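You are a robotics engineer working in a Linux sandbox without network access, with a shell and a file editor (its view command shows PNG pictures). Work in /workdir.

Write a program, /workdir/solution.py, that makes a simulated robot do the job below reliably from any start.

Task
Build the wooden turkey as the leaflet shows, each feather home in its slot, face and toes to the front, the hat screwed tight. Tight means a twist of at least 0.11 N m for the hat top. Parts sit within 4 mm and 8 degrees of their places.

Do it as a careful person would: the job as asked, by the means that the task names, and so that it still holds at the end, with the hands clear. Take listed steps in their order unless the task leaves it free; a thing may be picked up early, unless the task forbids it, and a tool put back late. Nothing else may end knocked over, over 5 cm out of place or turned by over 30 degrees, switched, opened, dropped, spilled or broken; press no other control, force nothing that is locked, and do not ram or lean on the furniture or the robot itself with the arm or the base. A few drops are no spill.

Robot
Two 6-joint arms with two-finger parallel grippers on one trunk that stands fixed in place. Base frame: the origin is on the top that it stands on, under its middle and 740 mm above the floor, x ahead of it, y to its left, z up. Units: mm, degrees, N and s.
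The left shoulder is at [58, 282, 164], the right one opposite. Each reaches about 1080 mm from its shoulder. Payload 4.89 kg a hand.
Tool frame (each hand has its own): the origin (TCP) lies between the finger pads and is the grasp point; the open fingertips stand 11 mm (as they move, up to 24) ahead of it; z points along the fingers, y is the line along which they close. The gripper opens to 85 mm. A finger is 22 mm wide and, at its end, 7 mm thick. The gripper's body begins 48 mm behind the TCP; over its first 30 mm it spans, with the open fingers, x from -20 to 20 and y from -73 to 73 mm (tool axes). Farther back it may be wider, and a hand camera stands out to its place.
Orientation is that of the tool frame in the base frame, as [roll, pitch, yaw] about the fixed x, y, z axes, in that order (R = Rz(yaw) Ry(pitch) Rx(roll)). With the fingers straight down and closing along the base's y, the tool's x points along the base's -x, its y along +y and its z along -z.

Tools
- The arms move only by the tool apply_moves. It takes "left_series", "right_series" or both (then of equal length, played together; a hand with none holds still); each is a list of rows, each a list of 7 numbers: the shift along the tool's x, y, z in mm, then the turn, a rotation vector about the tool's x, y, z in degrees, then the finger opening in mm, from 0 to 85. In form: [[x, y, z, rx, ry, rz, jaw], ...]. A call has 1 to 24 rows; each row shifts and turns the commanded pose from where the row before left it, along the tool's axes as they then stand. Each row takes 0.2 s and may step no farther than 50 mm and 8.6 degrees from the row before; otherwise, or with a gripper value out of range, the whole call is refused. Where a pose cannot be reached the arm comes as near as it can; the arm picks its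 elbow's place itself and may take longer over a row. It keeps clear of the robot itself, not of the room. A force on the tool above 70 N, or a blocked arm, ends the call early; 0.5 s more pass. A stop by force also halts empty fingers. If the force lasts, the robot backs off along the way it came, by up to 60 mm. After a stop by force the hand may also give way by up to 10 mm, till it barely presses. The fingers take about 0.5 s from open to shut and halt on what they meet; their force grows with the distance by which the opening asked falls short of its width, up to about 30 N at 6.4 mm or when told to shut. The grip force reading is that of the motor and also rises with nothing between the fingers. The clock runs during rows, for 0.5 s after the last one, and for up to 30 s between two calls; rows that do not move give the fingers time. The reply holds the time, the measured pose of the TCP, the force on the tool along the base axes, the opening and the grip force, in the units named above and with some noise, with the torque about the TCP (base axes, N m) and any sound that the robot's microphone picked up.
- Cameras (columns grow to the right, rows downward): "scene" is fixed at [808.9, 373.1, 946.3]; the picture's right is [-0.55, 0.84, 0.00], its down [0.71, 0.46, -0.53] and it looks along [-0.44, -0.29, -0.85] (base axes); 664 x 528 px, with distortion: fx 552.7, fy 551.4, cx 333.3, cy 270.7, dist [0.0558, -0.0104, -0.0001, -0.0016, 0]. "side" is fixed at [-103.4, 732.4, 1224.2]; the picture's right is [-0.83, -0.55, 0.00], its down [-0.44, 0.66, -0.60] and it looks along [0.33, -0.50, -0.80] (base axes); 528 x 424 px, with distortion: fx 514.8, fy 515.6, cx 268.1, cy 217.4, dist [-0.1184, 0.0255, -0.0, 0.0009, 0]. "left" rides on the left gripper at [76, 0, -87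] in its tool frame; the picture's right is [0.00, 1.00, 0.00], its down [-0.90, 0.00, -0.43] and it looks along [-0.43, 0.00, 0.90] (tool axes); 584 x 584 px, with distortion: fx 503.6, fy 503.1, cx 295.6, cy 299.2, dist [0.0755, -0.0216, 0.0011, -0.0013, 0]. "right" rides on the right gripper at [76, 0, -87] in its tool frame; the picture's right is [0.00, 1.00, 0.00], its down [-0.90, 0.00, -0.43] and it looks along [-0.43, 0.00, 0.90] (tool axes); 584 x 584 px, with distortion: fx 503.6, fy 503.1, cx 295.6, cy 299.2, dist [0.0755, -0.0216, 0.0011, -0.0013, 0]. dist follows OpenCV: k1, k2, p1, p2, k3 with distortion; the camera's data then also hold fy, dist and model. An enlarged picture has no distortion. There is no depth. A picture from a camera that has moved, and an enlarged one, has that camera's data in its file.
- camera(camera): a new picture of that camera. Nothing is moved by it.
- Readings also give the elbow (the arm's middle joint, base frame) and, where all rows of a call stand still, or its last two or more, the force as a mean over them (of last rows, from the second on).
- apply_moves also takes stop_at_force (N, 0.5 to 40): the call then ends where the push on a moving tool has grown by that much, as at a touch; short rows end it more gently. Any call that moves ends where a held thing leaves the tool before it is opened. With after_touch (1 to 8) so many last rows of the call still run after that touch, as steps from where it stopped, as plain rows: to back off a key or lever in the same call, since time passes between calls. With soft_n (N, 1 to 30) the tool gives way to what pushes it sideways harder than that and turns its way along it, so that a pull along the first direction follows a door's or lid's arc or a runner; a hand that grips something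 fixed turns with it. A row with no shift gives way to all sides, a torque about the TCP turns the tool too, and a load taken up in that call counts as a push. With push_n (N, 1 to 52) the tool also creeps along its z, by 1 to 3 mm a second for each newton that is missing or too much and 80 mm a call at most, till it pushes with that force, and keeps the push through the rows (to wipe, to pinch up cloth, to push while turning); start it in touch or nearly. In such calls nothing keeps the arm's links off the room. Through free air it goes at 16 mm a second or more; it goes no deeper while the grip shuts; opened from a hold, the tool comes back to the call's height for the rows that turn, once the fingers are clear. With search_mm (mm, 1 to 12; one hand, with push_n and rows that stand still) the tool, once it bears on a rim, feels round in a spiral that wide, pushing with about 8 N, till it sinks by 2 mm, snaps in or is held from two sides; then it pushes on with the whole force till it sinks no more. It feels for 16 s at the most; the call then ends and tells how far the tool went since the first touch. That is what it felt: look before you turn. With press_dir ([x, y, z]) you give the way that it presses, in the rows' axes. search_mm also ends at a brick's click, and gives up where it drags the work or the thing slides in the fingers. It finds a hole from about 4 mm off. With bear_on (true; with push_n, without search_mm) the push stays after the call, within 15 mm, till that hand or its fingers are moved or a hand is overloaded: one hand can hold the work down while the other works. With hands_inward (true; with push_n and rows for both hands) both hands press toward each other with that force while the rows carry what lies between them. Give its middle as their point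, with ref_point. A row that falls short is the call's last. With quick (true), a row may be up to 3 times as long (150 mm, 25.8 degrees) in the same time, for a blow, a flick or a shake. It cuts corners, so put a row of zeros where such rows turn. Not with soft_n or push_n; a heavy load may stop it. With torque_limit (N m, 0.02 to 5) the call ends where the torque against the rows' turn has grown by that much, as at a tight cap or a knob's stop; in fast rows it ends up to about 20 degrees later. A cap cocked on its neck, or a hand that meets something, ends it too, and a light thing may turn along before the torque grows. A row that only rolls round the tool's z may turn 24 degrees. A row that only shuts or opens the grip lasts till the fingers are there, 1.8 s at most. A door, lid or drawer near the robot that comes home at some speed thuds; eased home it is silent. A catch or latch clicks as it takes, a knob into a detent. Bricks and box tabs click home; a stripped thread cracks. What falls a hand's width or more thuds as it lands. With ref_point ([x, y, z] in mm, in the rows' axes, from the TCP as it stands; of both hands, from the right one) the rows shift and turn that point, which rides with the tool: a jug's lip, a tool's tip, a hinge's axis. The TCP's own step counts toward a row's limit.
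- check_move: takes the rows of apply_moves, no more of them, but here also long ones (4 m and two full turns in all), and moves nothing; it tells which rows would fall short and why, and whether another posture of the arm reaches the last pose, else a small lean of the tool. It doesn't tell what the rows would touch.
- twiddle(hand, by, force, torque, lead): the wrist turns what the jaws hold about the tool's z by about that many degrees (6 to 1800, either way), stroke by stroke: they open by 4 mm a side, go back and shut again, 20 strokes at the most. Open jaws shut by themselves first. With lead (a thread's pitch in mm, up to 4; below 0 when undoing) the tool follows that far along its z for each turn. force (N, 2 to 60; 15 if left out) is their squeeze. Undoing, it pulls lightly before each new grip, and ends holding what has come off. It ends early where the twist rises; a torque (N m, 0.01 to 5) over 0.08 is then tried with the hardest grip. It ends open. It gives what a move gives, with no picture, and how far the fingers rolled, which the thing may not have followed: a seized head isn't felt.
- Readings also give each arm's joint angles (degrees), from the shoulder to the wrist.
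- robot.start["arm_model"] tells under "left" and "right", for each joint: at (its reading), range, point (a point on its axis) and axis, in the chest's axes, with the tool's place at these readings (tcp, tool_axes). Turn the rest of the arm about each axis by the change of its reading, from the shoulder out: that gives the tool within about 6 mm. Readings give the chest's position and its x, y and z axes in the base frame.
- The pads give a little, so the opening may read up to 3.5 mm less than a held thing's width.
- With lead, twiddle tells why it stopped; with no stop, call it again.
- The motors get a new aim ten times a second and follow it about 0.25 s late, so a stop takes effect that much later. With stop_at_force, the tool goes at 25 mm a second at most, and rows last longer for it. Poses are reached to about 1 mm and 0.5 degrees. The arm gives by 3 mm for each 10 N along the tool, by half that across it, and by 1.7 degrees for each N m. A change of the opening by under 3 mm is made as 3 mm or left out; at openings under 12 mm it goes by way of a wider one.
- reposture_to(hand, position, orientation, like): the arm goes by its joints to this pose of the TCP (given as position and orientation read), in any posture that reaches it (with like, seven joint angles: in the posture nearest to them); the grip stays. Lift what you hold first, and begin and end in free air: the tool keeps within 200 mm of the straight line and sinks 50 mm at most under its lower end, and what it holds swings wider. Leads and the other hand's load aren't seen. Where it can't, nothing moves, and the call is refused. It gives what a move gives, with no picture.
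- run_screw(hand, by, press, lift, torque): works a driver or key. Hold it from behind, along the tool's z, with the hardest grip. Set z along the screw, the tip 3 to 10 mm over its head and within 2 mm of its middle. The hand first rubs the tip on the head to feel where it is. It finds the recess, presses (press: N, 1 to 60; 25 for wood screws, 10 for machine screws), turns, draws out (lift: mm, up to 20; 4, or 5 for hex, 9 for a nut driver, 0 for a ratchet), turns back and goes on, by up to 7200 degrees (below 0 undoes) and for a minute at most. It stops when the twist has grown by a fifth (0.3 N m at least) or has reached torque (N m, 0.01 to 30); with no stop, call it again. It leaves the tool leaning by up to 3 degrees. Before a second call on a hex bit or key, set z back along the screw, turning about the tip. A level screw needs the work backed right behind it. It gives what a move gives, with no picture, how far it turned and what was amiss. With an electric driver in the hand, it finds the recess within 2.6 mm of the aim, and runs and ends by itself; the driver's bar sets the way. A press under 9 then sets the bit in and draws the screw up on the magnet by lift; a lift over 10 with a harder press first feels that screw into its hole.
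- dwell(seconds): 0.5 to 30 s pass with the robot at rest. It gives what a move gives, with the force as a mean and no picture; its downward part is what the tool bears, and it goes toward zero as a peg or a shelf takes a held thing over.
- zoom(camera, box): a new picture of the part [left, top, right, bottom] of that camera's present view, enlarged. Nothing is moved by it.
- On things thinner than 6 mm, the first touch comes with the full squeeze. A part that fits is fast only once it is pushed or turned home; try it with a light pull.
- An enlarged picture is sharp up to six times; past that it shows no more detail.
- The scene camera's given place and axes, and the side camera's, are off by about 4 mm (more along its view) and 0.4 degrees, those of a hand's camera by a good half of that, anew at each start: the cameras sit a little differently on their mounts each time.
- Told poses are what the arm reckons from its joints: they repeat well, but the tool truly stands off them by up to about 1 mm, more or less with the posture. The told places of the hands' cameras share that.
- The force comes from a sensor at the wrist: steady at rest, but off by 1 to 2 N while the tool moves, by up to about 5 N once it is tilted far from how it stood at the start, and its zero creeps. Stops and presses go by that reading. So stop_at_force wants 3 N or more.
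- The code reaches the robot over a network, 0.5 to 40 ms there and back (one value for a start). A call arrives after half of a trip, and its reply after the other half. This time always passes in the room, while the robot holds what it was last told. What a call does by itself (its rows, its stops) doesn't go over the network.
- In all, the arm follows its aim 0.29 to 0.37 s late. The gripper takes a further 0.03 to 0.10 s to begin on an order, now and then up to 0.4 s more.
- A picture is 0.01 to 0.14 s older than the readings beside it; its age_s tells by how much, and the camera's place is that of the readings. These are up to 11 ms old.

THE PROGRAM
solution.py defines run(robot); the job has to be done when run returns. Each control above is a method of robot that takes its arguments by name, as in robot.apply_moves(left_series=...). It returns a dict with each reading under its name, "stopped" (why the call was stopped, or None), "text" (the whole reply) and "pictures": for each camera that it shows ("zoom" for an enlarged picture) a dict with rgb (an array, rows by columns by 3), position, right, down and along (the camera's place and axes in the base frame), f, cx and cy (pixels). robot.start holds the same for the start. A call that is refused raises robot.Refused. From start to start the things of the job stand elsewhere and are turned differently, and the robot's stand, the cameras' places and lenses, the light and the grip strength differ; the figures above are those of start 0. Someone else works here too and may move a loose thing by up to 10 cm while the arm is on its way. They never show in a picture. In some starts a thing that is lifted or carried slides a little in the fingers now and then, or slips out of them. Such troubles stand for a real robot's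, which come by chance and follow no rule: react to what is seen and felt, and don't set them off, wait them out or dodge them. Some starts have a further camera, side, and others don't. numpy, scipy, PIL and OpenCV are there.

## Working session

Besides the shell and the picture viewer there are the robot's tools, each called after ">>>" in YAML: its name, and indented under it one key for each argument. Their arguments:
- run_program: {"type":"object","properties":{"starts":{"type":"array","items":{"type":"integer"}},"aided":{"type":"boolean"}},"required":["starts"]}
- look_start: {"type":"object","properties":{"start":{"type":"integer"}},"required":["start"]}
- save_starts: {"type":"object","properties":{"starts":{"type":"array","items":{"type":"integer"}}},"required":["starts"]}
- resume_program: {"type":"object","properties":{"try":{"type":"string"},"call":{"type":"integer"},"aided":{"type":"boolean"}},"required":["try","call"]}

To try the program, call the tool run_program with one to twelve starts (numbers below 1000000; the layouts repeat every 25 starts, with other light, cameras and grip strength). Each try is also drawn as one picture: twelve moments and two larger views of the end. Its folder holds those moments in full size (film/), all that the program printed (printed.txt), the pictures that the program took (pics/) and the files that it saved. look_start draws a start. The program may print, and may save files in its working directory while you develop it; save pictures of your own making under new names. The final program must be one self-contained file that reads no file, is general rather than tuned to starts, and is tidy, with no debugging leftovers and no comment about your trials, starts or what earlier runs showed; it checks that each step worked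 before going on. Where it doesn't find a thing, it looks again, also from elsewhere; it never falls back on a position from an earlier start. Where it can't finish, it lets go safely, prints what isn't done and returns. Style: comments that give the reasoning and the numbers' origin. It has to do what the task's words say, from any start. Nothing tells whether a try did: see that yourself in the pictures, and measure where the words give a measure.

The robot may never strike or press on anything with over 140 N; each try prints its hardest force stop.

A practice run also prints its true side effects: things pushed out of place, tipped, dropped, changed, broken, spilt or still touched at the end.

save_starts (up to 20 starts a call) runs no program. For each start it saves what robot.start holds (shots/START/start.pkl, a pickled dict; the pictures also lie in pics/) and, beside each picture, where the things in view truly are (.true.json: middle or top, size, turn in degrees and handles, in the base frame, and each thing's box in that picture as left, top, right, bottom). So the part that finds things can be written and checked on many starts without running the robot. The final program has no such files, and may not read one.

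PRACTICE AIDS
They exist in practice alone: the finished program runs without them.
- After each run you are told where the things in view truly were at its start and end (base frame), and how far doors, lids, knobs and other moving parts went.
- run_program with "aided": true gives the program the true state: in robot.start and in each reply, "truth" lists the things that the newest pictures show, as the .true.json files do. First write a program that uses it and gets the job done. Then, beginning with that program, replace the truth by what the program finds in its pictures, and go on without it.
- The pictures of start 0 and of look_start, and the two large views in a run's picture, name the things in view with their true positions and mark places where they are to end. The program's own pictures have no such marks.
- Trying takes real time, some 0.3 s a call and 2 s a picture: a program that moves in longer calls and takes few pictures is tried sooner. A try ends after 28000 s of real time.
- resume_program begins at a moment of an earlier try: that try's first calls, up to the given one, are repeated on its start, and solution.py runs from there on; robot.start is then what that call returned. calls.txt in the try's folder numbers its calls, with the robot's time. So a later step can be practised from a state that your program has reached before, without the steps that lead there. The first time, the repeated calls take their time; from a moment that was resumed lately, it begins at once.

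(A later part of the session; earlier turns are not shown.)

```bash
cd /workdir && cat src/l_build.py
```

```text
# ---------------------------------------------------------------- building

HOME = 3.0  # a part that is felt to stop farther out of its seat than this has not gone in
SEEN_HOME = 5.0  # the same for the eye, which tells heights less well from above
TIGHT = 0.16  # N m; the 0.11 that is asked, and a margin for the torque reading's noise of 0.02
LEAD = 1.0  # the stud's thread is M6
SHOWING = shift(440, 110, 470) @ DOWN  # where the left hand holds a thing up to the right one's camera
PATIENCE = 14  # so many tries are spent on one part


class Builder(Worker):

    def __init__(self, robot):
        super().__init__(robot)
        self.steps = turkey(self.scene.stand)
        self.sought = set()  # what has been looked for since the last part went in
        self.inspected = False

    def open_seats(self):
        """The seats that are still empty, step by step."""
        filled = {thing.built for thing in self.scene.things}
        steps = [[seat for seat in step if seat.name not in filled] for step in self.steps]
        return [step for step in steps if step]

    # Looking at the work

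    def check_site(self, arm, thing):
        """Looks at a thing that is about to be touched, and at what stands round it."""
        views, before = [self.rig.look(arm)], thing.pose
        if not self.scene.follow(thing.base, views):
            thing.base.missing = True
            raise Setback(f"the {thing.base.kind.name} is not where it was")
        if max(gap(before, thing.pose)) > 12:
            raise Setback(f"the {thing.base.kind.name} has been moved")
        for stray in self.scene.strays(views[0], [thing.base, *self.sought]):
            stray.missing = True
            raise Setback(f"the {stray.kind.name} is not where it was")
        return views

    def show(self, arm):
        """Lets the other hand look from the side at how a thing has slid and turned between the pads."""
        thing, viewer = arm.load, self.idle(arm)
        flip = np.eye(4) if arm.hand == "left" else MIRROR
        self.travel(arm, flip @ SHOWING @ flip)
        self.travel(viewer, flip @ aimed_at(apply(SHOWING, [0, 0, 40]), 270, 90, 70) @ flip)
        fingers = Shape(gripper_solids(arm.opening)[:4])
        nearby = np.vstack([thing.corners, apply(arm.pose, block((-30, 30), (0,), (-25, 45)))])
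        views = [self.rig.look(viewer, nearby, masked=False)]
        # With the fingers measured in the same picture, the errors of the two arms cancel.
        tool = fit_pose(fingers, arm.pose, views, [1.5, 0.1, 1.5, 0.1, 0.3, 0.1], [(thing.kind.shape, thing.pose)]).pose
        shape, screens = thing.kind.shape, [(fingers, tool)]
        starts = [tool @ thing.local] + [
            slide_onto_edges(shape, tool @ thing.local, views, screens, 15, tool @ turn(x=90), range(low, low + 30, 3))
            for low in (-45, -15, 15)]
        fit = best_of(fit_pose(shape, start, views, [4, 0.05, 4, 0.1, 6, 0.1], screens, frame=tool) for start in starts)
        if fit.match > 0.3:
            thing.local = inv(tool) @ fit.pose
        arm.unsure = False

    def sight(self, arm, seat):
        """Measures the held thing and its seat in the same pictures, so that the camera's errors cancel."""
        thing, carrier = arm.load, seat.carrier
        views = self.check_site(arm, carrier) if carrier else [self.rig.look(arm)]
        mouth = apply(seat.at(seat.entry), thing.kind.shape.middle * [1, 1, 0] + block((-25, 25), (-25, 25), (0,)))
        views.append(self.rig.look(arm, np.vstack([thing.corners, mouth])))
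        # One camera tells badly how far off a thing is and how it leans, so these are taken from the grip.
        doubt = [0.6, 0.5, 0.05, 0.6, 0.1, 0.7] if thing.kind in FEATHERS else [2, 0.5, 0.01, 0.05, 0.05, 3]
        fit = fit_pose(thing.kind.shape, thing.pose, views, doubt, self.scene.screens([thing]), 3.0, 0.2, arm.pose)
        if arm.tries == 1 and (fit.match < 0.35 or gap(fit.pose, thing.pose)[0] > 3.5):
            arm.unsure = True
            raise Setback(f"the {thing.kind.name} has shifted in the fingers")
        thing.put(fit.pose, arm)
        if carrier:
            fit = fit_pose(carrier.kind.shape, carrier.pose, views, [3, 3, 0.3, 0.1, 0.1, 1.5],
                           self.scene.screens([carrier]), 2.5, 0.2)
            carrier.put(fit.pose)

    def confirm(self, thing, seat, views):
        """Tells whether the views show a thing in a seat, and notes whether it is home."""
        heights = np.arange(0, seat.entry + 1, 5)
        fit = self.scene.in_seat(thing, [seat.at(height) for height in heights[:4]], views)
        if fit.match < SURE:
            fit = self.scene.in_seat(thing, [seat.at(height) for height in heights], views)
        if fit.match > FOUND:
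            height = seat.height_of(fit.pose)
            thing.put(seat.at(0 if height < SEEN_HOME else height), seat.carrier)
            thing.built = seat.name if height < SEEN_HOME and (thing.built or not seat.screwed) else None
        return fit.match > FOUND

    def look_for(self, thing):
        """Looks for a thing where it was, then round about there, then all over the table."""
        self.sought.add(thing)
        scene, shape = self.scene, thing.kind.shape
        if thing.base.local is not None:
            views = self.look_down_on(thing.middle, shape.radius + NUDGE / 2)
            if thing.carrier:
                seat = Seat(thing.kind, thing.carrier, thing.local)
                seat = next((seat for step in self.steps for seat in step if seat.kind is thing.kind
                             and gap(seat.at(0), thing.pose)[0] < 5), seat)
                if scene.follow(thing.base, views[:1]) and self.confirm(thing, seat, views):
                    return
            elif scene.follow(thing, views):
                return
            thing.built = None
            if self.find(thing, views, thing.middle[:2] + [[-2 * NUDGE], [2 * NUDGE]], thing.kind.rests):
                return
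        views = self.survey()
        if self.find(thing, views, TABLE, thing.kind.rests) and thing in scene.racks:
            scene.sort_feathers(thing, views)

    # Taking and putting

    def back_out(self, arm):
        """Notes what the fingers have lost, and leaves a tight place by the way the hand came in."""
        if arm.load and arm.width < arm.load_width - 3:
            thing, arm.load = arm.load, None
            thing.put(on_table(*thing.middle[:2]) @ thing.kind.rests[-1])
            thing.missing = True
        if arm.way_out:
            out, clear = arm.way_out
            self.rig.glide(arm, shift(*out * max((clear - arm.aim)[:3, 3] @ out, 0)) @ arm.aim)
            arm.way_out = None

    def reach(self, plan):
        """Brings the open fingers round a thing, looking from above and again from close by."""
        arm, thing, grip, rig = plan.arm, plan.thing, plan.grip, self.rig
        arm.jaw, way, kind = plan.opening, way_to_grip(thing, grip), thing.kind
        self.travel(arm, way[-1], way[:1])
        arm.way_out = thing.out, way[-1]
        views = self.check_site(arm, thing)
        if thing.carrier in self.scene.racks:
            self.scene.sort_feathers(thing.carrier, views)
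            thing.missing = self.scene.in_seat(thing, [thing.pose], views).match < GONE
            if thing.missing or thing.kind is not kind:
                raise Setback(f"the {kind.name} is not in that hole")
        tips = apply(thing.pose @ grip.tool, np.vstack(pad_solids(plan.opening))) @ thing.out
        height = min((thing.corners @ thing.out).max() - tips.min() + 10, HOVER)
        rig.glide(arm, shift(*height * thing.out) @ thing.pose @ grip.tool)
        self.check_site(arm, thing)
        if rig.feel(arm, thing.pose @ grip.tool) > 3:
            thing.missing = True
            raise Setback(f"the fingers met something on their way to the {kind.name}")

    def pick(self, plan):
        arm, thing = plan.arm, plan.thing
        self.reach(plan)
        self.rig.set_jaw(arm, 0)
        if abs(arm.width - plan.grip.width) > 4:
            self.rig.set_jaw(arm, plan.opening)
            thing.missing = True
            raise Setback(f"the fingers missed the {thing.kind.name}")
        arm.load, arm.load_width, arm.tries, arm.unsure = thing, arm.width, 0, False
        thing.carrier, thing.local = arm, inv(plan.grip.tool)
        self.back_out(arm)

    def sink(self, arm, seat, height):
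        """Lowers the held thing into its seat, down to that height if it can. Returns where it ended."""
        def push(force):
            left = seat.height_of(arm.load.pose) - height
            if left > 1:  # a thing that can be taken all the way is pushed till it bears
                self.rig.feel(arm, shift(*-(left + (0 if height else 2)) * seat.out) @ arm.aim, force)
            return seat.height_of(arm.load.pose)

        out = push(TOUCH)
        # A feather would turn in the fingers rather than slide over the rim.
        for rim in seat.rims if seat.name and seat.kind not in FEATHERS else ():
            # The hat's thread begins 3.5 mm inside it; there it stops till it is turned.
            if rim - (1.7 if seat.screwed else 3.5) < out < rim + 3.5:
                self.rig.find_hole(arm, seat.out)
                out = push(TOUCH)
        return push(PUSH) if out < seat.rims[-1] - 3.5 and not seat.screwed else out

    def insert(self, arm, seat):
        thing, rig = arm.load, self.rig
        arm.tries += 1

        def tool_at(height):
            return seat.at(height) @ inv(thing.local)

        sweep = [tool_at(0) @ turn(z=roll) for roll in (-70, 70) if seat.screwed]
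        self.travel(arm, tool_at(seat.entry + STAND_OFF), [tool_at(seat.spare), *sweep])
        arm.way_out = seat.out, tool_at(seat.entry + STAND_OFF)
        for height in (12, 9):
            self.sight(arm, seat)
            release = Planner(self.scene, [arm]).release_height(arm.hand, thing, inv(thing.local), arm.load_width, seat, 0)
            if release is None or postures_at(arm.hand, seat, inv(thing.local)) is None:
                raise Setback(f"there is no room to put in the {thing.kind.name} as it is held")
            rig.glide(arm, tool_at(seat.entry + height))
        out = self.sink(arm, seat, release[0])
        if out > (seat.entry - 1.7 if seat.screwed else seat.spare + HOME) or arm.width < arm.load_width - 3:
            arm.unsure = True
            raise Setback(f"the {thing.kind.name} did not go in")
        arm.load = None
        thing.put(seat.at(0), seat.carrier)
        thing.missing = True
        if seat.screwed:
            return self.screw(arm, thing, seat)
        rig.set_jaw(arm, arm.load_width + LET_GO)
        self.back_out(arm)
        if seat.carrier:
            self.confirm(thing, seat, self.check_site(arm, thing) + [rig.look(arm, thing.corners)])

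    def screw(self, arm, hat, seat):
        """Screws down the hat, round which the fingers stand, till it holds the twist."""
        hat.missing = True
        for _ in range(6):  # the thread is some 6 turns long
            self.rig.twiddle(arm, 900, TIGHT, LEAD)
            views = self.check_site(arm, hat) + [self.rig.look(arm, hat.corners)]
            if not self.confirm(hat, seat, views):
                hat.missing = True
                raise Setback("the hat has come off the stud")
            if self.rig.holds_twist(arm, TIGHT - 0.02):
                if seat.height_of(hat.pose) < HOME:
                    hat.built = seat.name
                    return self.back_out(arm)
                self.rig.twiddle(arm, -360, TIGHT * 2, -LEAD)  # it binds too early: free it and start anew
        raise Setback("the hat does not get tight")

    # The job

    def inspect(self):
        """Looks the finished turkey over; what is not in its seat any more counts as missing."""
        scene = self.scene
        views = self.look_down_on(scene.stand.middle, 170)
        scene.follow(scene.stand, views[:1])
        for thing in scene.riders(scene.stand):
            if scene.shows_well(thing, views[0]):
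                thing.missing = scene.in_seat(thing, [thing.pose], views).match < GONE
        self.inspected = True

    def advance(self, whim):
        """Does the next thing that the job calls for. Tells whether all is done."""
        scene = self.scene
        for arm in self.arms:
            self.back_out(arm)
        if not self.surveys:
            self.look_round()
        wanted = [seat.kind for step in self.open_seats()[:1] for seat in step]
        needed = [scene.stand] + [each for thing in scene.things if thing.kind in wanted for each in (thing, thing.base)]
        for thing in scene.things:
            if thing.missing and (thing in needed or thing not in self.sought):
                self.look_for(thing)
        if scene.stand.missing:
            raise Setback("the stand is not to be seen")
        if not self.open_seats():
            done = self.inspected
            if not done:
                self.inspect()
            return done
        step, planner = self.open_seats()[0], Planner(scene, self.arms, whim)
        holder = next((arm for arm in self.arms if arm.load), None)
        if holder:
            self.put_down(holder, planner, step if holder.tries < 4 else [])
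        else:
            self.fetch(planner, step)
        return False

    def put_down(self, arm, planner, seats):
        """Takes the held thing to one of the seats, or else to where it can be gripped anew."""
        thing = arm.load
        if arm.unsure:
            self.show(arm)
        choices = chain([[way for seat in seats if seat.kind is thing.kind for way in seat.turns()]],
                        *(planner.stops_for(thing, rest) for rest in thing.kind.rests))
        seat = next(filter(None, (planner.seat_for_load(arm, choice) for choice in choices)), None)
        if seat is None:
            raise Setback(f"there is no place to put the {thing.kind.name}")
        self.insert(arm, seat)

    def fetch(self, planner, step):
        """Takes a part to one of the step's seats, if need be by way of a stop."""
        def parts(seat):
            return [thing for thing in self.scene.known()
                    if thing.kind is seat.kind and not (thing.built or thing.missing or thing.base.missing)]

        for seat in step:
            for hat in parts(seat) if seat.screwed else ():
                plan = planner.best([hat], [seat]) if hat.carrier else None
                if plan:
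                    self.reach(plan)
                    return self.screw(plan.arm, hat, seat)
        plans = chain((planner.best(parts(seat), seat.turns()) for seat in step),
                      (planner.by_way_of(thing, seat.turns()) for seat in step for thing in parts(seat)))
        plan = next(filter(None, plans), None)
        if plan is None:
            raise Setback(f"there is no way yet to mount the {step[0].name}")
        self.pick(plan)
        if plan.arm.load:
            self.insert(plan.arm, plan.seat)

    def build(self):
        """Works till the turkey is finished, or one part has used up its tries."""
        tries, fewest = 0, math.inf
        while tries < PATIENCE:
            try:
                if self.advance(whim=0.7 * tries):
                    return
            except Setback as setback:
                print(f"Trying again: {setback}.")
            left = sum(map(len, self.open_seats()))
            tries += 1
            if left < fewest:
                tries, fewest = 0, left
                self.sought.clear()

    def leave(self):
        """Sets down what is still held, and takes both hands up and away."""
        for arm in self.arms:
            with suppress(Setback):
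                self.back_out(arm)
                if arm.load:
                    self.put_down(arm, Planner(self.scene, self.arms), [])
            with suppress(Setback):
                self.back_out(arm)
                self.park(arm, self.idle(arm).balls)


def run(robot):
    builder = Builder(robot)
    builder.build()
    builder.leave()
    left = [seat.name for step in builder.open_seats() for seat in step]
    print("Not done: " + ", ".join(left) + "." if left else "The turkey is built and its hat is tight.")
```

```bash
cd /workdir && cat src/b_kin.py src/c_shapes.py src/d_z_robot.py
```

```text
# ---------------------------------------------------------------- arms
# The link lengths are read off robot.start["arm_model"]. The right arm is the left one's
# mirror image. Joint vectors leave out the third joint, which is locked.

HANDS = ("left", "right")
MIRROR = np.diag([1.0, -1.0, 1.0, 1.0])
BASE = np.array([60.0, 420.0, 164.0])
UPPER_ARM, FOREARM, WRIST_LINK, TOOL_LENGTH = 425.0, 392.0, 100.0, 242.0
SHOULDER_OUT, ELBOW_IN, WRIST_OUT = 138.0, 131.0, 127.0
# The joints' ranges less a margin; the elbow and the wrist also stay off their
# stretched postures, where small steps of the tool need large ones of the joints.
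JOINT_LOW = np.array([-165.0, -90.0, 14.0, -62.0, 14.0, -171.0])
JOINT_HIGH = np.array([165.0, 108.0, 160.0, 268.0, 166.0, 171.0])
LEAST_AHEAD = 90.0  # with the wrist nearer over the column than this, the column would have to whirl
CAMERA_AT = np.array([76.0, 0.0, -87.0])  # the hand camera in the tool frame
CAMERA_LEAN = 25.5  # its view leans toward the fingers by this angle


def other(hand):
    return HANDS[hand == "left"]


def turns_about(axis, angles):
    return Rotation.from_rotvec(np.outer(angles, axis), degrees=True).as_matrix()


def forward(hand, joints):
    """For n joint vectors: the 8 points from base to TCP (n, 8, 3) and the tool's poses."""
    q = np.atleast_2d(joints)
    column = turns_about(Z, -q[:, 0])
    upper = column @ turns_about(Y, q[:, 1])
    fore = upper @ turns_about(Y, q[:, 2])
    wrist = fore @ turns_about(Y, -q[:, 3])
    tool = wrist @ turns_about(X, q[:, 4] - 90) @ turns_about(Z, q[:, 5]) @ DOWN[:3, :3]
    side = column[:, :, 1]
    links = [np.tile(BASE, (len(q), 1)), -SHOULDER_OUT * side, UPPER_ARM * upper[:, :, 2],
             ELBOW_IN * side, FOREARM * fore[:, :, 2], -WRIST_OUT * side,
             WRIST_LINK * wrist[:, :, 0], TOOL_LENGTH * tool[:, :, 2]]
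    points = np.cumsum(np.stack(links, 1), 1)
    poses = np.tile(np.eye(4), (len(q), 1, 1))
    poses[:, :3, :3], poses[:, :3, 3] = tool, points[:, -1]
    if hand == "right":
        return points * [1, -1, 1], MIRROR @ poses @ MIRROR
    return points, poses


def wrist_ahead(joints):
    """How far the wrist stands ahead of the column, in the arm's plane."""
    _, shoulder, elbow, wrist = np.radians(np.atleast_2d(joints)[:, :4].T)
    return UPPER_ARM * np.sin(shoulder) + FOREARM * np.sin(shoulder + elbow) + WRIST_LINK * np.cos(shoulder + elbow - wrist)


def inverse(hand, pose):
    """The joints for a tool pose, with elbow and wrist as at the start; None if out of reach."""
    if hand == "right":
        pose = MIRROR @ pose @ MIRROR
    wrist = pose[:3, 3] - TOOL_LENGTH * pose[:3, 2] - BASE
    offset = SHOULDER_OUT - ELBOW_IN + WRIST_OUT
    ahead = wrist[0] ** 2 + wrist[1] ** 2 - offset ** 2
    if ahead < LEAST_AHEAD ** 2:
        return None
    ahead = math.sqrt(ahead)
    heading = math.atan2(wrist[1], wrist[0]) + math.atan2(offset, ahead)
    rest = turn(z=-math.degrees(heading)) @ pose @ DOWN
    pitch = math.atan2(rest[0, 2], rest[2, 2])
    x, z = ahead - WRIST_LINK * math.cos(pitch), wrist[2] + WRIST_LINK * math.sin(pitch)
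    bend = (x * x + z * z - UPPER_ARM ** 2 - FOREARM ** 2) / (2 * UPPER_ARM * FOREARM)
    if abs(bend) > 1:
        return None
    elbow = math.acos(bend)
    shoulder = math.atan2(x, z) - math.atan2(FOREARM * math.sin(elbow), UPPER_ARM + FOREARM * bend)
    q = np.degrees([-heading, shoulder, elbow, shoulder + elbow - pitch,
                    math.acos(np.clip(rest[1, 2], -1, 1)), math.atan2(rest[1, 0], rest[1, 1])])
    return q if np.all(q >= JOINT_LOW) and np.all(q <= JOINT_HIGH) else None


def aimed_at(target, distance, heading, lean):
    """The tool pose whose camera sees target from that distance.

    The view leans from straight down by lean, toward the direction heading."""
    pose = turn(z=heading) @ turn(y=CAMERA_LEAN - lean) @ DOWN
    along = pose[:3, :3] @ turn(y=-CAMERA_LEAN)[:3, 2]
    pose[:3, 3] = np.asarray(target) - distance * along - pose[:3, :3] @ CAMERA_AT
    return pose


def looking(eye, target, heading):
    """The tool pose with the camera at eye, aimed at target, the picture's foot toward heading."""
    along = unit(np.subtract(target, eye))
    right = unit(np.cross(turn(z=heading)[:3, 0], along))
    pose = np.eye(4)
    pose[:3, :3] = np.c_[np.cross(right, along), right, along]
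    pose = pose @ turn(y=CAMERA_LEAN)
    pose[:3, 3] = eye - pose[:3, :3] @ CAMERA_AT
    return pose


# ---------------------------------------------------------------- shapes

class Shape:
    """A rigid thing as convex solids, with sample points along all edges that a camera may see.

    marks are closed lines that lie on a face (rims of holes), each with that face's normal."""

    def __init__(self, solids, marks=(), pitch=2.0):
        hulls = [ConvexHull(np.asarray(solid, float)) for solid in solids]
        self.marks = list(marks)
        self.corners = [hull.points[hull.vertices] for hull in hulls]
        self.planes = [np.unique(hull.equations.round(5), axis=0) for hull in hulls]
        everything = np.vstack(self.corners)
        self.low, self.high = everything.min(0), everything.max(0)
        self.middle = (self.low + self.high) / 2
        self.radius = np.linalg.norm(everything - self.middle, axis=1).max()
        samples = []
        for index, hull in enumerate(hulls):
            rows = np.vstack([self.along(*edge, pitch) for edge in self.hull_edges(hull)])
            for planes in self.planes[:index] + self.planes[index + 1:]:  # seams are no edges
                rows = rows[(rows[:, :3] @ planes[:, :3].T + planes[:, 3]).max(1) > 0.3]
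            samples.append(rows)
        for loop, normal in marks:
            samples += [self.along(a, b, normal, normal, min(pitch, 1.5))
                        for a, b in zip(loop, np.roll(loop, -1, 0))]
        samples = np.vstack(samples)
        self.points, self.tangents, self.normal_a, self.normal_b = np.split(samples[:, :12], 4, 1)
        self.length = samples[:, 12]
        bend = np.sum(self.normal_a * self.normal_b, 1)
        self.is_mark, self.is_crease = bend > 0.999999, bend < 0.8

    @staticmethod
    def hull_edges(hull):
        normals = hull.equations[:, :3]
        for face, (corners, neighbours) in enumerate(zip(hull.simplices, hull.neighbors)):
            for k, neighbour in enumerate(neighbours):
                if neighbour > face and normals[face] @ normals[neighbour] < 0.9999:
                    a, b = hull.points[np.delete(corners, k)]
                    yield a, b, normals[face], normals[neighbour]

    @staticmethod
    def along(a, b, normal_a, normal_b, pitch):
        length = np.linalg.norm(b - a)
        count = max(1, round(length / pitch))
        points = a + np.outer((np.arange(count) + 0.5) / count, b - a)
        return np.c_[points, np.tile(np.r_[(b - a) / length, normal_a, normal_b, length / count], (count, 1))]

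    def inner_points(self, count=60):
        """Points spread through the solids and up to 2.5 mm from their faces."""
        points = np.random.default_rng(0).uniform(self.low, self.high, (200 * count, 3))
        return points[self.distance(points) < -2.5][:count]

    def distance(self, points):
        """About how far points lie outside; never more than they truly do."""
        outside = np.min([(points @ planes[:, :3].T + planes[:, 3]).max(-1) for planes in self.planes], 0)
        boxed = np.linalg.norm(points - np.clip(points, self.low, self.high), axis=-1)
        return np.where(boxed > 0, np.maximum(outside, boxed), outside)

    def hides(self, eye, points):
        """Which of the points lie behind this shape as seen from eye (both in its frame)."""
        rays = points - eye
        reach = np.linalg.norm(rays, axis=1)
        rays = rays / reach[:, None]
        toward = self.middle - eye
        near = np.flatnonzero((toward @ toward - (rays @ toward) ** 2 < self.radius ** 2))
        hidden = np.zeros(len(points), bool)
        for planes in self.planes if len(near) else ():
            slope = rays[near] @ planes[:, :3].T
            # The solids are shrunk a little, so that they do not hide their own outline.
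            cut = -(planes[:, :3] @ eye + planes[:, 3] + 0.15) / np.where(abs(slope) < 1e-9, 1e-9, slope)
            enter = np.where(slope < 0, cut, 0).max(1)
            leave = np.where(slope >= 0, cut, np.inf).min(1)
            hidden[near] |= enter < np.minimum(leave, reach[near])
        return hidden


def block(x, y, z):
    """The corners of a box, given its ranges."""
    return np.array([(a, b, c) for a in x for b in y for c in z], float)


def slab(outline, axis, faces):
    """A flat outline, drawn out along one axis between two faces."""
    return np.vstack([np.insert(np.asarray(outline, float), axis, face, 1) for face in faces])


def ring(radius, z, count=36):
    angles = np.arange(count) * 2 * np.pi / count
    return np.c_[radius * np.cos(angles), radius * np.sin(angles), np.full(count, z)]


def lathed(profile, count=36):
    return np.vstack([ring(radius, z, count) for radius, z in profile])


def barrel(radius, end_radius, height):
    """The profile of an ellipsoid with flat ends."""
    return [(math.sqrt(radius ** 2 - (radius ** 2 - end_radius ** 2) * t * t), (t + 1) * height / 2)
            for t in (-1, -0.82, -0.6, -0.33, 0, 0.33, 0.6, 0.82, 1)]


def opening(pose, x, y):
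    """The rim of an x by y hole in the face that pose's z stands on."""
    return apply(pose, np.array([(-x, -y, 0), (x, -y, 0), (x, y, 0), (-x, y, 0)]) / 2), pose[:3, 2]


def mirrored(half):
    """A whole outline from its half at x > 0."""
    return [(sign * x, y) for x, y in half for sign in (-1, 1)]


# ---------------------------------------------------------------- the robot's own bulk

def finger_reach(opening):
    """How far the fingertips stand ahead of the TCP: they swing on links 57.5 mm long."""
    return math.sqrt(57.5 ** 2 - (opening / 2 - 5.5) ** 2) - 33


def pad_solids(opening):
    tip = finger_reach(opening)
    half = [(8 + 3 * math.cos(a), tip - 3 + 3 * math.sin(a)) for a in np.radians([0, 30, 60, 90])]
    outline = mirrored(half + [(11, tip - 37.5)])
    return [slab(outline, 1, (side * opening / 2, side * (opening / 2 + 6.3))) for side in (-1, 1)]


def link(a, b, radius):
    """The outline of a bar between two pins."""
    return np.vstack([ring(radius, 0, 8)[:, :2] + pin for pin in (a, b)])


FINGER_SOLIDS = 12  # so many of the gripper's solids are its fingers; they come first


@lru_cache(None)
def gripper_solids(opening):
    """The gripper in the tool frame; the linkage was measured in pictures of one hand by the other."""
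    pad, tip = opening / 2, finger_reach(opening)
    swing = math.radians(40) - math.asin((pad - 5.5) / 57.5)
    crank = np.array([30.6, -83.5]) + 31.7 * np.array([math.cos(swing - 0.12), math.sin(swing - 0.12)])
    knuckle, heel = (pad + 7.5, tip - 44.5), (pad + 25.5, tip - 51)
    finger = [([(pad + 6, tip - 6), (pad + 10.5, tip - 6), (pad + 13.5, tip - 12), (pad + 14, tip - 44),
                (pad + 2, tip - 44)], 7.5),
              (link(knuckle, heel, 6.2), 13.5), (link(knuckle, (13.2, -77.5), 6), 19),
              (link(heel, crank, 6.2), 13.5), (link(crank, (30.6, -83.5), 7), 13.5)]
    solids = pad_solids(opening) + [slab(np.multiply(outline, (side, 1)), 0, (-half, half))
                                    for outline, half in finger for side in (-1, 1)]
    palm = np.vstack([block((-19, 19), (-15, 15), (-48, -48)), block((-20, 20), (-37, 37), (-78, -78))])
    housing = np.vstack([block((-20, 20), (-37, 37), (-78, -78)), lathed([(40, -96), (40, -150)], 12)])
    camera = apply(shift(*CAMERA_AT) @ turn(y=-CAMERA_LEAN), block((-16, 16), (-16, 16), (-32, 1)))
    return solids + [palm, housing, camera, block((30, 82), (-12, 12), (-128, -104)),
                     block((-59, -30), (-18, 18), (-129, -84))]


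def surface_points(solids, pitch):
    """Points over the faces of convex solids, about one in each cell of a grid with that pitch."""
    points = []
    for solid in solids:
        for a, b, c in solid[ConvexHull(solid).simplices]:
            count = math.ceil(max(np.linalg.norm([a - b, b - c, c - a], axis=1)) / pitch * 1.5)
            i, j = np.tril_indices(count + 1)
            points.append(a + np.outer(i / count, b - a) + np.outer(j / count, c - b))
    points = np.vstack(solids + points)  # the corners come first, so they are kept
    return points[np.unique(np.floor(points / pitch), axis=0, return_index=True)[1]]


LUMP = 24
NO_LUMPS = np.zeros((0, LUMP, 3))


def lumped(points):
    """The points in compact groups of equal size, which can be ruled out as a whole: (groups, LUMP, 3)."""
    if len(points) <= LUMP:
        return np.resize(points, (1, LUMP, 3))
    points = points[np.argsort(points[:, np.ptp(points, axis=0).argmax()])]
    half = LUMP * math.ceil(len(points) / LUMP / 2)
    return np.vstack([lumped(points[:half]), lumped(points[half:])])


@lru_cache(None)
def gripper_lumps(opening, pitch):
    """The gripper's surface: the fingers at that pitch, and the rest more coarsely."""
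    solids = gripper_solids(opening)
    return np.vstack([lumped(surface_points(solids[:FINGER_SOLIDS], pitch)),
                      lumped(surface_points(solids[FINGER_SOLIDS:], max(pitch, 8)))])


def with_radii(middles, radii):
    """Balls as (x, y, z, radius)."""
    return np.concatenate([middles, np.broadcast_to(radii, middles.shape[:-1])[..., None]], -1)


def beads(a, b, radius, count):
    """Balls in a row from a to b, for any number of postures."""
    share = np.arange(count)[:, None] / (count - 1)
    return with_radii(np.asarray(a)[..., None, :] * (1 - share) + np.asarray(b)[..., None, :] * share, radius)


def arm_balls(hand, joints):
    """Balls that hold the arm from its shoulder to its flange, (n, balls, 4), and the tool's poses."""
    points, tools = forward(hand, joints)
    base, shoulder, elbow, inner_elbow, wrist_1, wrist_2, wrist_3, tcp = points.transpose(1, 0, 2)
    side, down, ahead = unit(shoulder - base), unit(wrist_3 - wrist_2), tools[:, :3, 2]
    return np.concatenate([
        beads(base, shoulder + 18 * side, 66, 5), beads(shoulder, elbow, 54, 12)[:, 1:],
        beads(elbow + 18 * side, inner_elbow, 63, 5), beads(inner_elbow, wrist_1, 45, 12)[:, 1:],
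        beads(wrist_1 - 22 * side, wrist_2, 45, 5), beads(wrist_2 - 25 * down, wrist_3, 45, 5),
        beads(wrist_3 - 25 * ahead, tcp - 135 * ahead, 45, 5)], 1), tools


ELBOW_BALL, WRIST_BALL, HAND_BALL = 16, 32, 47  # where each begins in the row of balls
# By check_move's answers, the robot keeps this far off itself, and farther off its shoulders and elbows.
SELF_MARGIN = 8.0
PADDING = np.outer([12] * 5 + [8] * 8 + [25] * 8 + [0] * 26, [0, 0, 0, 1])


def hand_balls(tools):
    """Balls that hold the open gripper and its camera, for keeping off the robot itself."""
    local = np.array([(0, 0, -100, 58), (0, 40, -55, 42), (0, -40, -55, 42), (0, 40, -5, 26),
                      (0, -40, -5, 26), (0, 0, 0, 28), (80, 0, -103, 30)], float)
    return with_radii(placed(tools, local[:, :3]), local[:, 3])


# The mast between the arms with its foot, clamp and head, and the arms' pedestals.
MAST = np.vstack([beads((0, 0, 15), (0, 0, 60), 58, 3), beads((-115, 0, 112), (72, 0, 112), 38, 9),
                  beads((0, 0, 130), (-165, 0, 900), 26, 32), [(-130, 0, 860, 90)]])
PEDESTALS = {hand: beads(BASE * (1, side, 0), BASE * (1, side, 0.75), 72, 4)
             for hand, side in zip(HANDS, (1, -1))}
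```

```bash
cd /workdir && cat src/e_vision.py src/f_search.py
```

```text
# ---------------------------------------------------------------- pictures

TABLE = np.array([(-90.0, -760.0), (690.0, 760.0)])  # bounds within which the table top lies
CLEAR_EDGE = 0.12  # an edge's contrast over two pixels; grain gives about 0.04


class View:
    """A picture without distortion and the pose of its camera (x right, y down, z ahead)."""

    def __init__(self, picture):
        self.rgb = np.asarray(picture["rgb"], np.uint8)
        self.f, self.centre = picture["f"], np.array([picture["cx"], picture["cy"]])
        if picture.get("dist") is not None:
            seen, flat = (np.array([[self.f, 0, self.centre[0]], [0, fy, self.centre[1]], [0, 0, 1]])
                          for fy in (picture.get("fy", self.f), self.f))
            maps = cv2.initUndistortRectifyMap(seen, np.array(picture["dist"], float), None, flat,
                                               self.rgb.shape[1::-1], cv2.CV_32FC1)
            self.rgb = cv2.remap(self.rgb, *maps, cv2.INTER_CUBIC, borderMode=cv2.BORDER_REPLICATE)
        self.size = np.array(self.rgb.shape[1::-1])
        # Logarithms make contrast independent of the light; the 16 keeps down grain in the dark.
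        self.log = cv2.GaussianBlur(np.log(self.rgb + np.float32(16)), (0, 0), 0.7)
        self.pose = shift(*picture["position"])
        axes = np.c_[picture["right"], picture["down"], picture["along"]]
        self.pose[:3, :3] = Rotation.from_matrix(axes).as_matrix()
        self.depth = np.full(self.rgb.shape[:2], np.inf, np.float32)  # of the robot, where it shows
        self.white = None  # the table's colour
        self.flows = {}

    def project(self, points):
        """The pixels of points and their depths."""
        local = apply(inv(self.pose), points)
        return self.f * local[..., :2] / np.maximum(local[..., 2:], 1) + self.centre, local[..., 2]

    def rays(self, pixels):
        flat = (np.asarray(pixels, float) - self.centre) / self.f
        return np.concatenate([flat, np.ones_like(flat[..., :1])], -1) @ self.pose[:3, :3].T

    def paint(self, image, solid, value, rim=3):
        """Fills the outline of a convex solid, and rim pixels round it."""
        pixels, depths = self.project(solid)
        if np.sum(depths > 15) > 2:
            hull = cv2.convexHull(np.clip(pixels[depths > 15], -2e4, 2e4).astype(np.int32))
            cv2.fillConvexPoly(image, hull, value)
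            cv2.polylines(image, [hull], True, value, 2 * rim)

    def note_robot(self, balls, own_gripper):
        ball = lathed([(0.5, -0.87), (1.03, 0), (0.5, 0.87)], 10) @ self.pose[:3, :3].T
        depths = self.project(balls[:, :3])[1]
        for index in np.argsort(-depths):
            if depths[index] > 1.2 * balls[index, 3]:
                self.paint(self.depth, balls[index, :3] + ball * balls[index, 3], depths[index])
        for solid in own_gripper:
            self.paint(self.depth, solid, 0.0, rim=round(self.f / 200))

    def note_white(self, default):
        """Takes the pale, greyish pixels within the table's bounds for the table's colour."""
        pixels = np.stack(np.meshgrid(*[np.arange(5, size, 10) for size in self.size]), -1).reshape(-1, 2)
        rays = self.rays(pixels)
        spots = self.pose[:3, 3] + rays * self.pose[2, 3] / np.maximum(-rays[:, 2:], 0.01)
        free = np.all((spots[:, :2] > TABLE[0]) & (spots[:, :2] < TABLE[1]), 1)
        colours = self.log[pixels[:, 1], pixels[:, 0]][free & np.isinf(self.depth[pixels[:, 1], pixels[:, 0]])]
        grey = colours[(np.ptp(colours, axis=1) < 0.33) & (colours.mean(1) > 4.5)]
        self.white = np.median(grey, 0) if len(grey) > 150 else default

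    def shows(self, pixels, depths, depth_image=None):
        """Which points, as projected, lie in the picture and not behind the robot."""
        inside = np.all((pixels > 3) & (pixels < self.size - 4), -1) & (depths > 15)
        column, row = np.moveaxis(np.clip(pixels, 0, self.size - 1).astype(int), -1, 0)
        return inside & (depths < (self.depth if depth_image is None else depth_image)[row, column])

    def sees(self, points, screens=()):
        seen = self.shows(*self.project(points))
        for shape, pose in screens:
            if seen.any():
                back = inv(pose)
                seen[seen] = ~shape.hides(apply(back, self.pose[:3, 3]), apply(back, points[seen]))
        return seen

    def tints(self, pixels):
        """The colours at pixels, in the terms of COLOURS."""
        return (self.sample(self.log, pixels) - self.white) @ np.array(
            [[1 / 3, 1, 0], [1 / 3, -1, 1], [1 / 3, 0, -1]], np.float32)

    def edge_flow(self, blur):
        """The edges as vectors at twice the angle of their normals, so that clutter cancels in the blur."""
        if blur not in self.flows:
            x, y = (cv2.Sobel(self.log, -1, *order, scale=0.25) for order in ((1, 0), (0, 1)))
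            flow = np.dstack([np.sum(x * x - y * y, 2), np.sum(2 * x * y, 2)])
            flow /= np.linalg.norm(flow, axis=2, keepdims=True) + CLEAR_EDGE ** 2
            self.flows[blur] = cv2.GaussianBlur(flow, (0, 0), blur) * blur
        return self.flows[blur]

    def sample(self, image, pixels):
        pixels = pixels.astype(np.float32)
        flat = pixels.reshape(len(pixels), -1, 2)
        out = cv2.remap(image, flat[..., 0], flat[..., 1], cv2.INTER_LINEAR, borderMode=cv2.BORDER_REPLICATE)
        return out.reshape(pixels.shape[:-1] + image.shape[2:])


@dataclass
class Trace:
    """Edge samples of a shape in one view, and the edges that the picture has across each."""
    view: View
    points: np.ndarray  # in the shape's frame
    across: np.ndarray  # unit normals in the picture
    weight: np.ndarray
    scale: np.ndarray  # pixels for each mm
    found: np.ndarray = None  # (samples, 4): places of the picture's edges along across
    strength: np.ndarray = None  # their contrast, from 0 to 1


def visible_edges(view, shape, pose, screens=(), most=400):
    """The outline, creases and marks of a shape that the view shows at this pose."""
    eye = apply(inv(pose), view.pose[:3, 3])
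    toward = unit(eye - shape.points)
    facing_a, facing_b = np.sum(toward * shape.normal_a, 1), np.sum(toward * shape.normal_b, 1)
    outline = facing_a * facing_b < 0
    inner = (shape.is_crease | shape.is_mark) & (np.minimum(facing_a, facing_b) > 0.2)
    chosen = np.flatnonzero(outline | inner)
    chosen = chosen[view.sees(apply(pose, shape.points[chosen]), [(shape, pose), *screens])]
    chosen = chosen[np.linspace(0, len(chosen) - 1, min(most, len(chosen))).astype(int)]
    points = apply(pose, shape.points[chosen])
    pixels, depths = view.project(points)
    run = view.project(points + shape.tangents[chosen] @ pose[:3, :3].T)[0] - pixels
    scale = view.f / depths
    # Creases often have next to no contrast; edges seen end-on count for little.
    weight = np.where(outline | shape.is_mark, 1.0, 0.3)[chosen] * np.minimum(
        shape.length[chosen] * np.linalg.norm(run, axis=1) / scale, 1.0)
    return Trace(view, shape.points[chosen], unit(run[:, ::-1] * [1, -1]), weight, scale)


def find_edges(trace, pose, reach):
    """Looks across each sample, reach mm to either side, for the four clearest edges."""
    view, across = trace.view, trace.across
    pixels = view.project(apply(pose, trace.points))[0]
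    half = int(np.clip(reach * np.median(trace.scale), 4, 60))
    line = pixels[:, None] + np.arange(-half - 2, half + 3)[:, None] * across[:, None]
    sideways = (across[:, ::-1] * [1, -1])[:, None]
    profile = sum(view.sample(view.log, line + k * sideways) for k in (-1.5, 0, 1.5)) / 3
    slope = np.linalg.norm(profile[:, 2:] - profile[:, :-2], axis=2)
    before, here, after = slope[:, :-2], slope[:, 1:-1], slope[:, 2:]
    peaks = np.where((here >= before) & (here > after), here, 0)
    place = np.arange(-half, half + 1) + (before - after) / 2 / np.minimum(before + after - 2 * here, -1e-6)
    best = np.argsort(-peaks, 1)[:, :4]
    peaks = np.take_along_axis(peaks, best, 1)
    trace.found = np.take_along_axis(place, best, 1) + np.sum(pixels * across, 1)[:, None]
    trace.strength = peaks ** 2 / (peaks ** 2 + CLEAR_EDGE ** 2)


def pull(trace, pose, blur):
    """How far (mm) the picture's edges lie off the samples, how surely, and the derivatives.

    Edges within about blur mm attract. The derivatives are by a step of the shape in its own axes."""
    view = trace.view
    relative = inv(view.pose) @ pose
    local = apply(relative, trace.points)
    pixels = view.f * local[:, :2] / local[:, 2:] + view.centre
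    miss = (trace.found - np.sum(pixels * trace.across, 1)[:, None]) / trace.scale[:, None]
    spread = np.maximum(blur, 0.8 / trace.scale)[:, None]
    likely = trace.strength * np.exp(-0.5 * np.minimum((miss / spread) ** 2, 50))
    total = likely.sum(1) + 1e-9
    normal = np.c_[trace.across, -np.sum(trace.across * local[:, :2], 1) / local[:, 2]]
    own = normal @ relative[:3, :3]
    return np.sum(likely * miss, 1) / total, likely.max(1), np.c_[own, np.radians(np.cross(trace.points, own))]


@dataclass
class Fit:
    pose: np.ndarray
    match: float  # the share of the expected edges that the pictures have
    count: float  # how many edge samples that is reckoned from


def best_of(fits):
    return max(fits, key=lambda fit: fit.match)


def fit_pose(shape, pose, views, doubt, screens=(), reach=4.0, finest=0.25, frame=None):
    """Moves a shape until its edges lie on those of the pictures.

    doubt is how far the given pose may be wrong: mm along and degrees about the axes of frame,
    which is the pose itself if left out."""
    first, inside = pose, np.eye(4) if frame is None else inv(frame) @ pose
    carry = np.kron(np.eye(2), inside[:3, :3])  # from a step in the shape's axes to one in frame's
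    carry[:3, 3:] = np.radians(np.cross(inside[:3, 3], inside[:3, :3].T).T)
    stiffness = carry.T @ np.diag(1 / np.square(doubt)) @ carry
    match = count = 0.0
    for reach in np.geomspace(reach, max(3 * finest, 0.6), 3):
        traces = [visible_edges(view, shape, pose, screens) for view in views]
        traces = [trace for trace in traces if len(trace.points) > 5]
        if not traces:
            return Fit(first, 0.0, 0.0)
        for trace in traces:
            find_edges(trace, pose, 1.5 * reach)
        for blur in np.geomspace(reach * 0.7, reach / 3, 4):
            matrix, vector = stiffness.copy(), -stiffness @ step_between(first, pose)
            match = count = 0.0
            for trace in traces:
                miss, sure, slopes = pull(trace, pose, blur)
                weight = trace.weight * sure / (sure + 0.15) * sure / np.maximum(blur, 0.8 / trace.scale) ** 2
                matrix += slopes.T @ (weight[:, None] * slopes)
                vector += slopes.T @ (weight * miss)
                match, count = match + trace.weight @ sure, count + trace.weight.sum()
            pose = pose @ stepped(np.linalg.solve(matrix, vector))
    return Fit(pose, match / count, count)


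# ---------------------------------------------------------------- searching

def likeness(tints, colour):
    """How well tints go with a colour, from 0 to 1.

    Shade changes the brightness and gloss the saturation much more than either changes the hue."""
    brightness, *chroma = COLOURS[colour]
    saturation = math.hypot(*chroma)
    along = unit(np.add(chroma, 1e-6))
    off = tints[..., 1:] - np.float32(chroma)
    misfit = (((tints[..., 0] - brightness) / 0.3) ** 2 + (off @ along / (0.05 + 0.2 * saturation)) ** 2
              + (off @ (along[::-1] * [1, -1]) / (0.05 + 0.06 * saturation)) ** 2)
    return 1 / (1 + (misfit / 4) ** 2)


def colour_scores(kind, poses, views, masks):
    """For each pose, how far the views show the kind's colours where they should be."""
    scores = []
    for colour, points in kind.patches:
        places = placed(poses, points)
        total, count = 0.0, 0.0
        for view, mask in zip(views, masks):
            pixels, depths = view.project(places)
            seen = view.shows(pixels, depths, mask)
            if seen.any():
                total = total + np.sum(likeness(view.tints(pixels), colour) * seen, 1)
                count = count + seen.sum(1)
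        scores.append(np.zeros(len(poses)) + total / (count + 0.15 * len(points)))
    return 0.5 * scores[0] + 0.5 * np.mean(scores, 0)


def table_grid(region, cell, height):
    ranges = [np.arange(low, high, cell) for low, high in np.transpose(region)]
    return np.stack(np.meshgrid(*ranges, [height], indexing="ij"), -1)[:, :, 0]


def off_robot(spots):
    """How far spots on the table lie from the feet of the robot's mast and arms."""
    return np.min([np.linalg.norm(spots[..., :2] - ball[:2], axis=-1) - ball[3] - 10
                   for ball in (MAST[0], *(balls[0] for balls in PEDESTALS.values()))], 0)


def blobs(kind, rest, views, masks, region, most):
    """Places on the table where the kind's leading colour makes a blob of its size."""
    colour, points = kind.patches[0]
    inner, outer = kind.blob
    cell = float(np.clip(inner / 4, 2.5, 6))
    grid = table_grid(region, cell, apply(rest, points)[:, 2].mean())
    total, count = np.zeros((2,) + grid.shape[:2], np.float32)
    for view, mask in zip(views, masks):
        pixels, depths = view.project(grid)
        # Steep views count most, as they show a thing where it stands.
        weight = view.shows(pixels, depths, mask) * unit(view.pose[:3, 3] - grid)[..., 2] ** 4
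        total += weight * likeness(view.tints(pixels), colour)
        count += weight
    span = np.arange(-round(outer / cell) - 1, round(outer / cell) + 2) * cell
    radii = np.hypot(span, span[:, None])
    disc, rim = ((cv2.filter2D(total, -1, kernel / kernel.sum()) /
                  (cv2.filter2D(count, -1, kernel / kernel.sum()) + 0.1))
                 for kernel in (1.0 * (radii <= inner), 1.0 * (abs(radii - outer) <= cell)))
    contrast, places = disc - rim, []
    contrast[off_robot(grid) < inner] = 0
    while len(places) < most and contrast.max() > 0.15:
        places.append(grid[np.unravel_index(contrast.argmax(), contrast.shape)])
        contrast[np.linalg.norm(grid - places[-1], axis=-1) < max(outer * 0.7, 20)] = 0
    return places


def poses_round(kind, rest, place):
    """Poses to try for a blob, in groups of like yaw: (yaws, shifts, 4, 4)."""
    lead = apply(rest, kind.patches[0][1]).mean(0)
    period = kind.period if rest[2, 2] > 0.99 else 360
    span = np.linspace(-1, 1, 7) * max(kind.blob[0] * 0.4, 4)
    yaws = np.arange(0, period, 3 if kind.shape.radius > 80 else 15)
    poses = np.array([on_table(*place[:2], yaw) @ shift(-lead[0], -lead[1]) @ rest for yaw in yaws])
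    return poses[:, None] + np.array([shift(x, y) - np.eye(4) for x in span for y in span])


def fit_on_table(shape, pose, views, screens, reach, finest=0.4):
    """Fits a thing that keeps its way of lying: it may only slide and turn on the table."""
    middle = apply(pose, shape.middle)
    frame = shift(*middle[:2])
    return fit_pose(shape, pose, views, [3 * reach, 3 * reach, 0.4, 0.1, 0.1, 15], screens, reach, finest, frame)


def slide_onto_edges(shape, pose, views, screens, span, frame=None, turns=None):
    """The pose, slid by up to span mm and turned a little, at which most edges run the right way.

    It slides and turns in the x-y plane of frame, which is the table if left out."""
    if frame is None:
        frame = shift(*apply(pose, shape.middle)[:2])
        turns = np.linspace(-1, 1, 5) * min(math.degrees(span / 2 / shape.radius), 12)
    steps = np.linspace(-span, span, 13)
    slides = np.array([shift(x, y) for x in steps for y in steps])
    poses = np.vstack([frame @ slides @ turn(z=angle) @ inv(frame) @ pose for angle in turns])
    scores = np.zeros(len(poses))
    for view in views:
        trace = visible_edges(view, shape, pose, screens, most=120)
        if len(trace.points) > 5:
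            pixels, depths = view.project(placed(poses, trace.points))
            flow = view.sample(view.edge_flow(round(1 + span / 9 * np.median(trace.scale))), pixels)
            x, y = trace.across.T
            scores += (flow[..., 0] * (x * x - y * y) + flow[..., 1] * 2 * x * y) * view.shows(pixels, depths) @ trace.weight
    return poses[scores.argmax()]


def masks_of(views, screens):
    """Depth images in which the robot and the things already known hide what lies behind them."""
    masks = [view.depth.copy() for view in views]
    for view, mask in zip(views, masks):
        for shape, pose in screens:
            for solid in shape.corners:
                view.paint(mask, apply(pose, solid), 0.0, rim=1)
    return masks


def search(kind, shape, views, screens, region, rests=(np.eye(4),), most=4):
    """The likeliest place of a thing in the region: a Fit whose match includes its colours."""
    masks = masks_of(views, screens)
    span = float(np.clip(shape.radius / 4, 8, 30))

    def tried(start):
        start = slide_onto_edges(shape, start, views, screens, span)
        fit = fit_on_table(shape, start, views, screens, span / 5 + 1, 0.7)
        fit.match *= colour_scores(kind, fit.pose[None], views, masks)[0] * fit.count / (fit.count + 15)
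        return fit

    fits = [Fit(None, 0.0, 0.0)]
    for rest in rests:
        for place in blobs(kind, rest, views, masks, region, most):
            poses = poses_round(kind, rest, place)
            scores = colour_scores(kind, poses.reshape(-1, 4, 4), views, masks).reshape(poses.shape[:2])
            by_yaw = scores.max(1)
            for _ in range(4):
                yaw = by_yaw.argmax()
                if by_yaw[yaw] < max(0.3, 0.8 * scores.max(), best_of(fits).match):
                    break
                start = poses[yaw, scores[yaw].argmax()]
                fits.append(tried(start))
                by_yaw[[gap(start, pose)[1] < 20 for pose in poses[:, 0]]] = 0
    # An outline often fits nearly as well when it is turned by quarters, so these are tried too.
    best = best_of(fits)
    if best.pose is not None:
        middle = shift(*apply(best.pose, shape.middle if shape.radius > 45 else np.zeros(3))[:2])
        fits += [tried(middle @ turn(z=yaw) @ inv(middle) @ best.pose) for yaw in range(0, kind.period, 90)]
    return best_of(fits)


def table_bounds(views):
    """The range of x and y in which the table's plane looks grey in the views."""
    grid = table_grid(TABLE, 10, 0)
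    grey = count = 0
    for view in views:
        pixels, depths = view.project(grid)
        seen, tints = view.shows(pixels, depths), view.tints(pixels)
        grey = grey + seen * (np.linalg.norm(tints[..., 1:], axis=-1) < 0.09) * (tints[..., 0] > -0.5)
        count = count + seen
    plain = cv2.erode(np.uint8(grey > 0.6 * count), np.ones((5, 5), np.uint8))
    spots = grid[plain > 0][:, :2]
    return np.array([spots.min(0) - 20, spots.max(0) + 20]) if len(spots) > 2000 else TABLE
```

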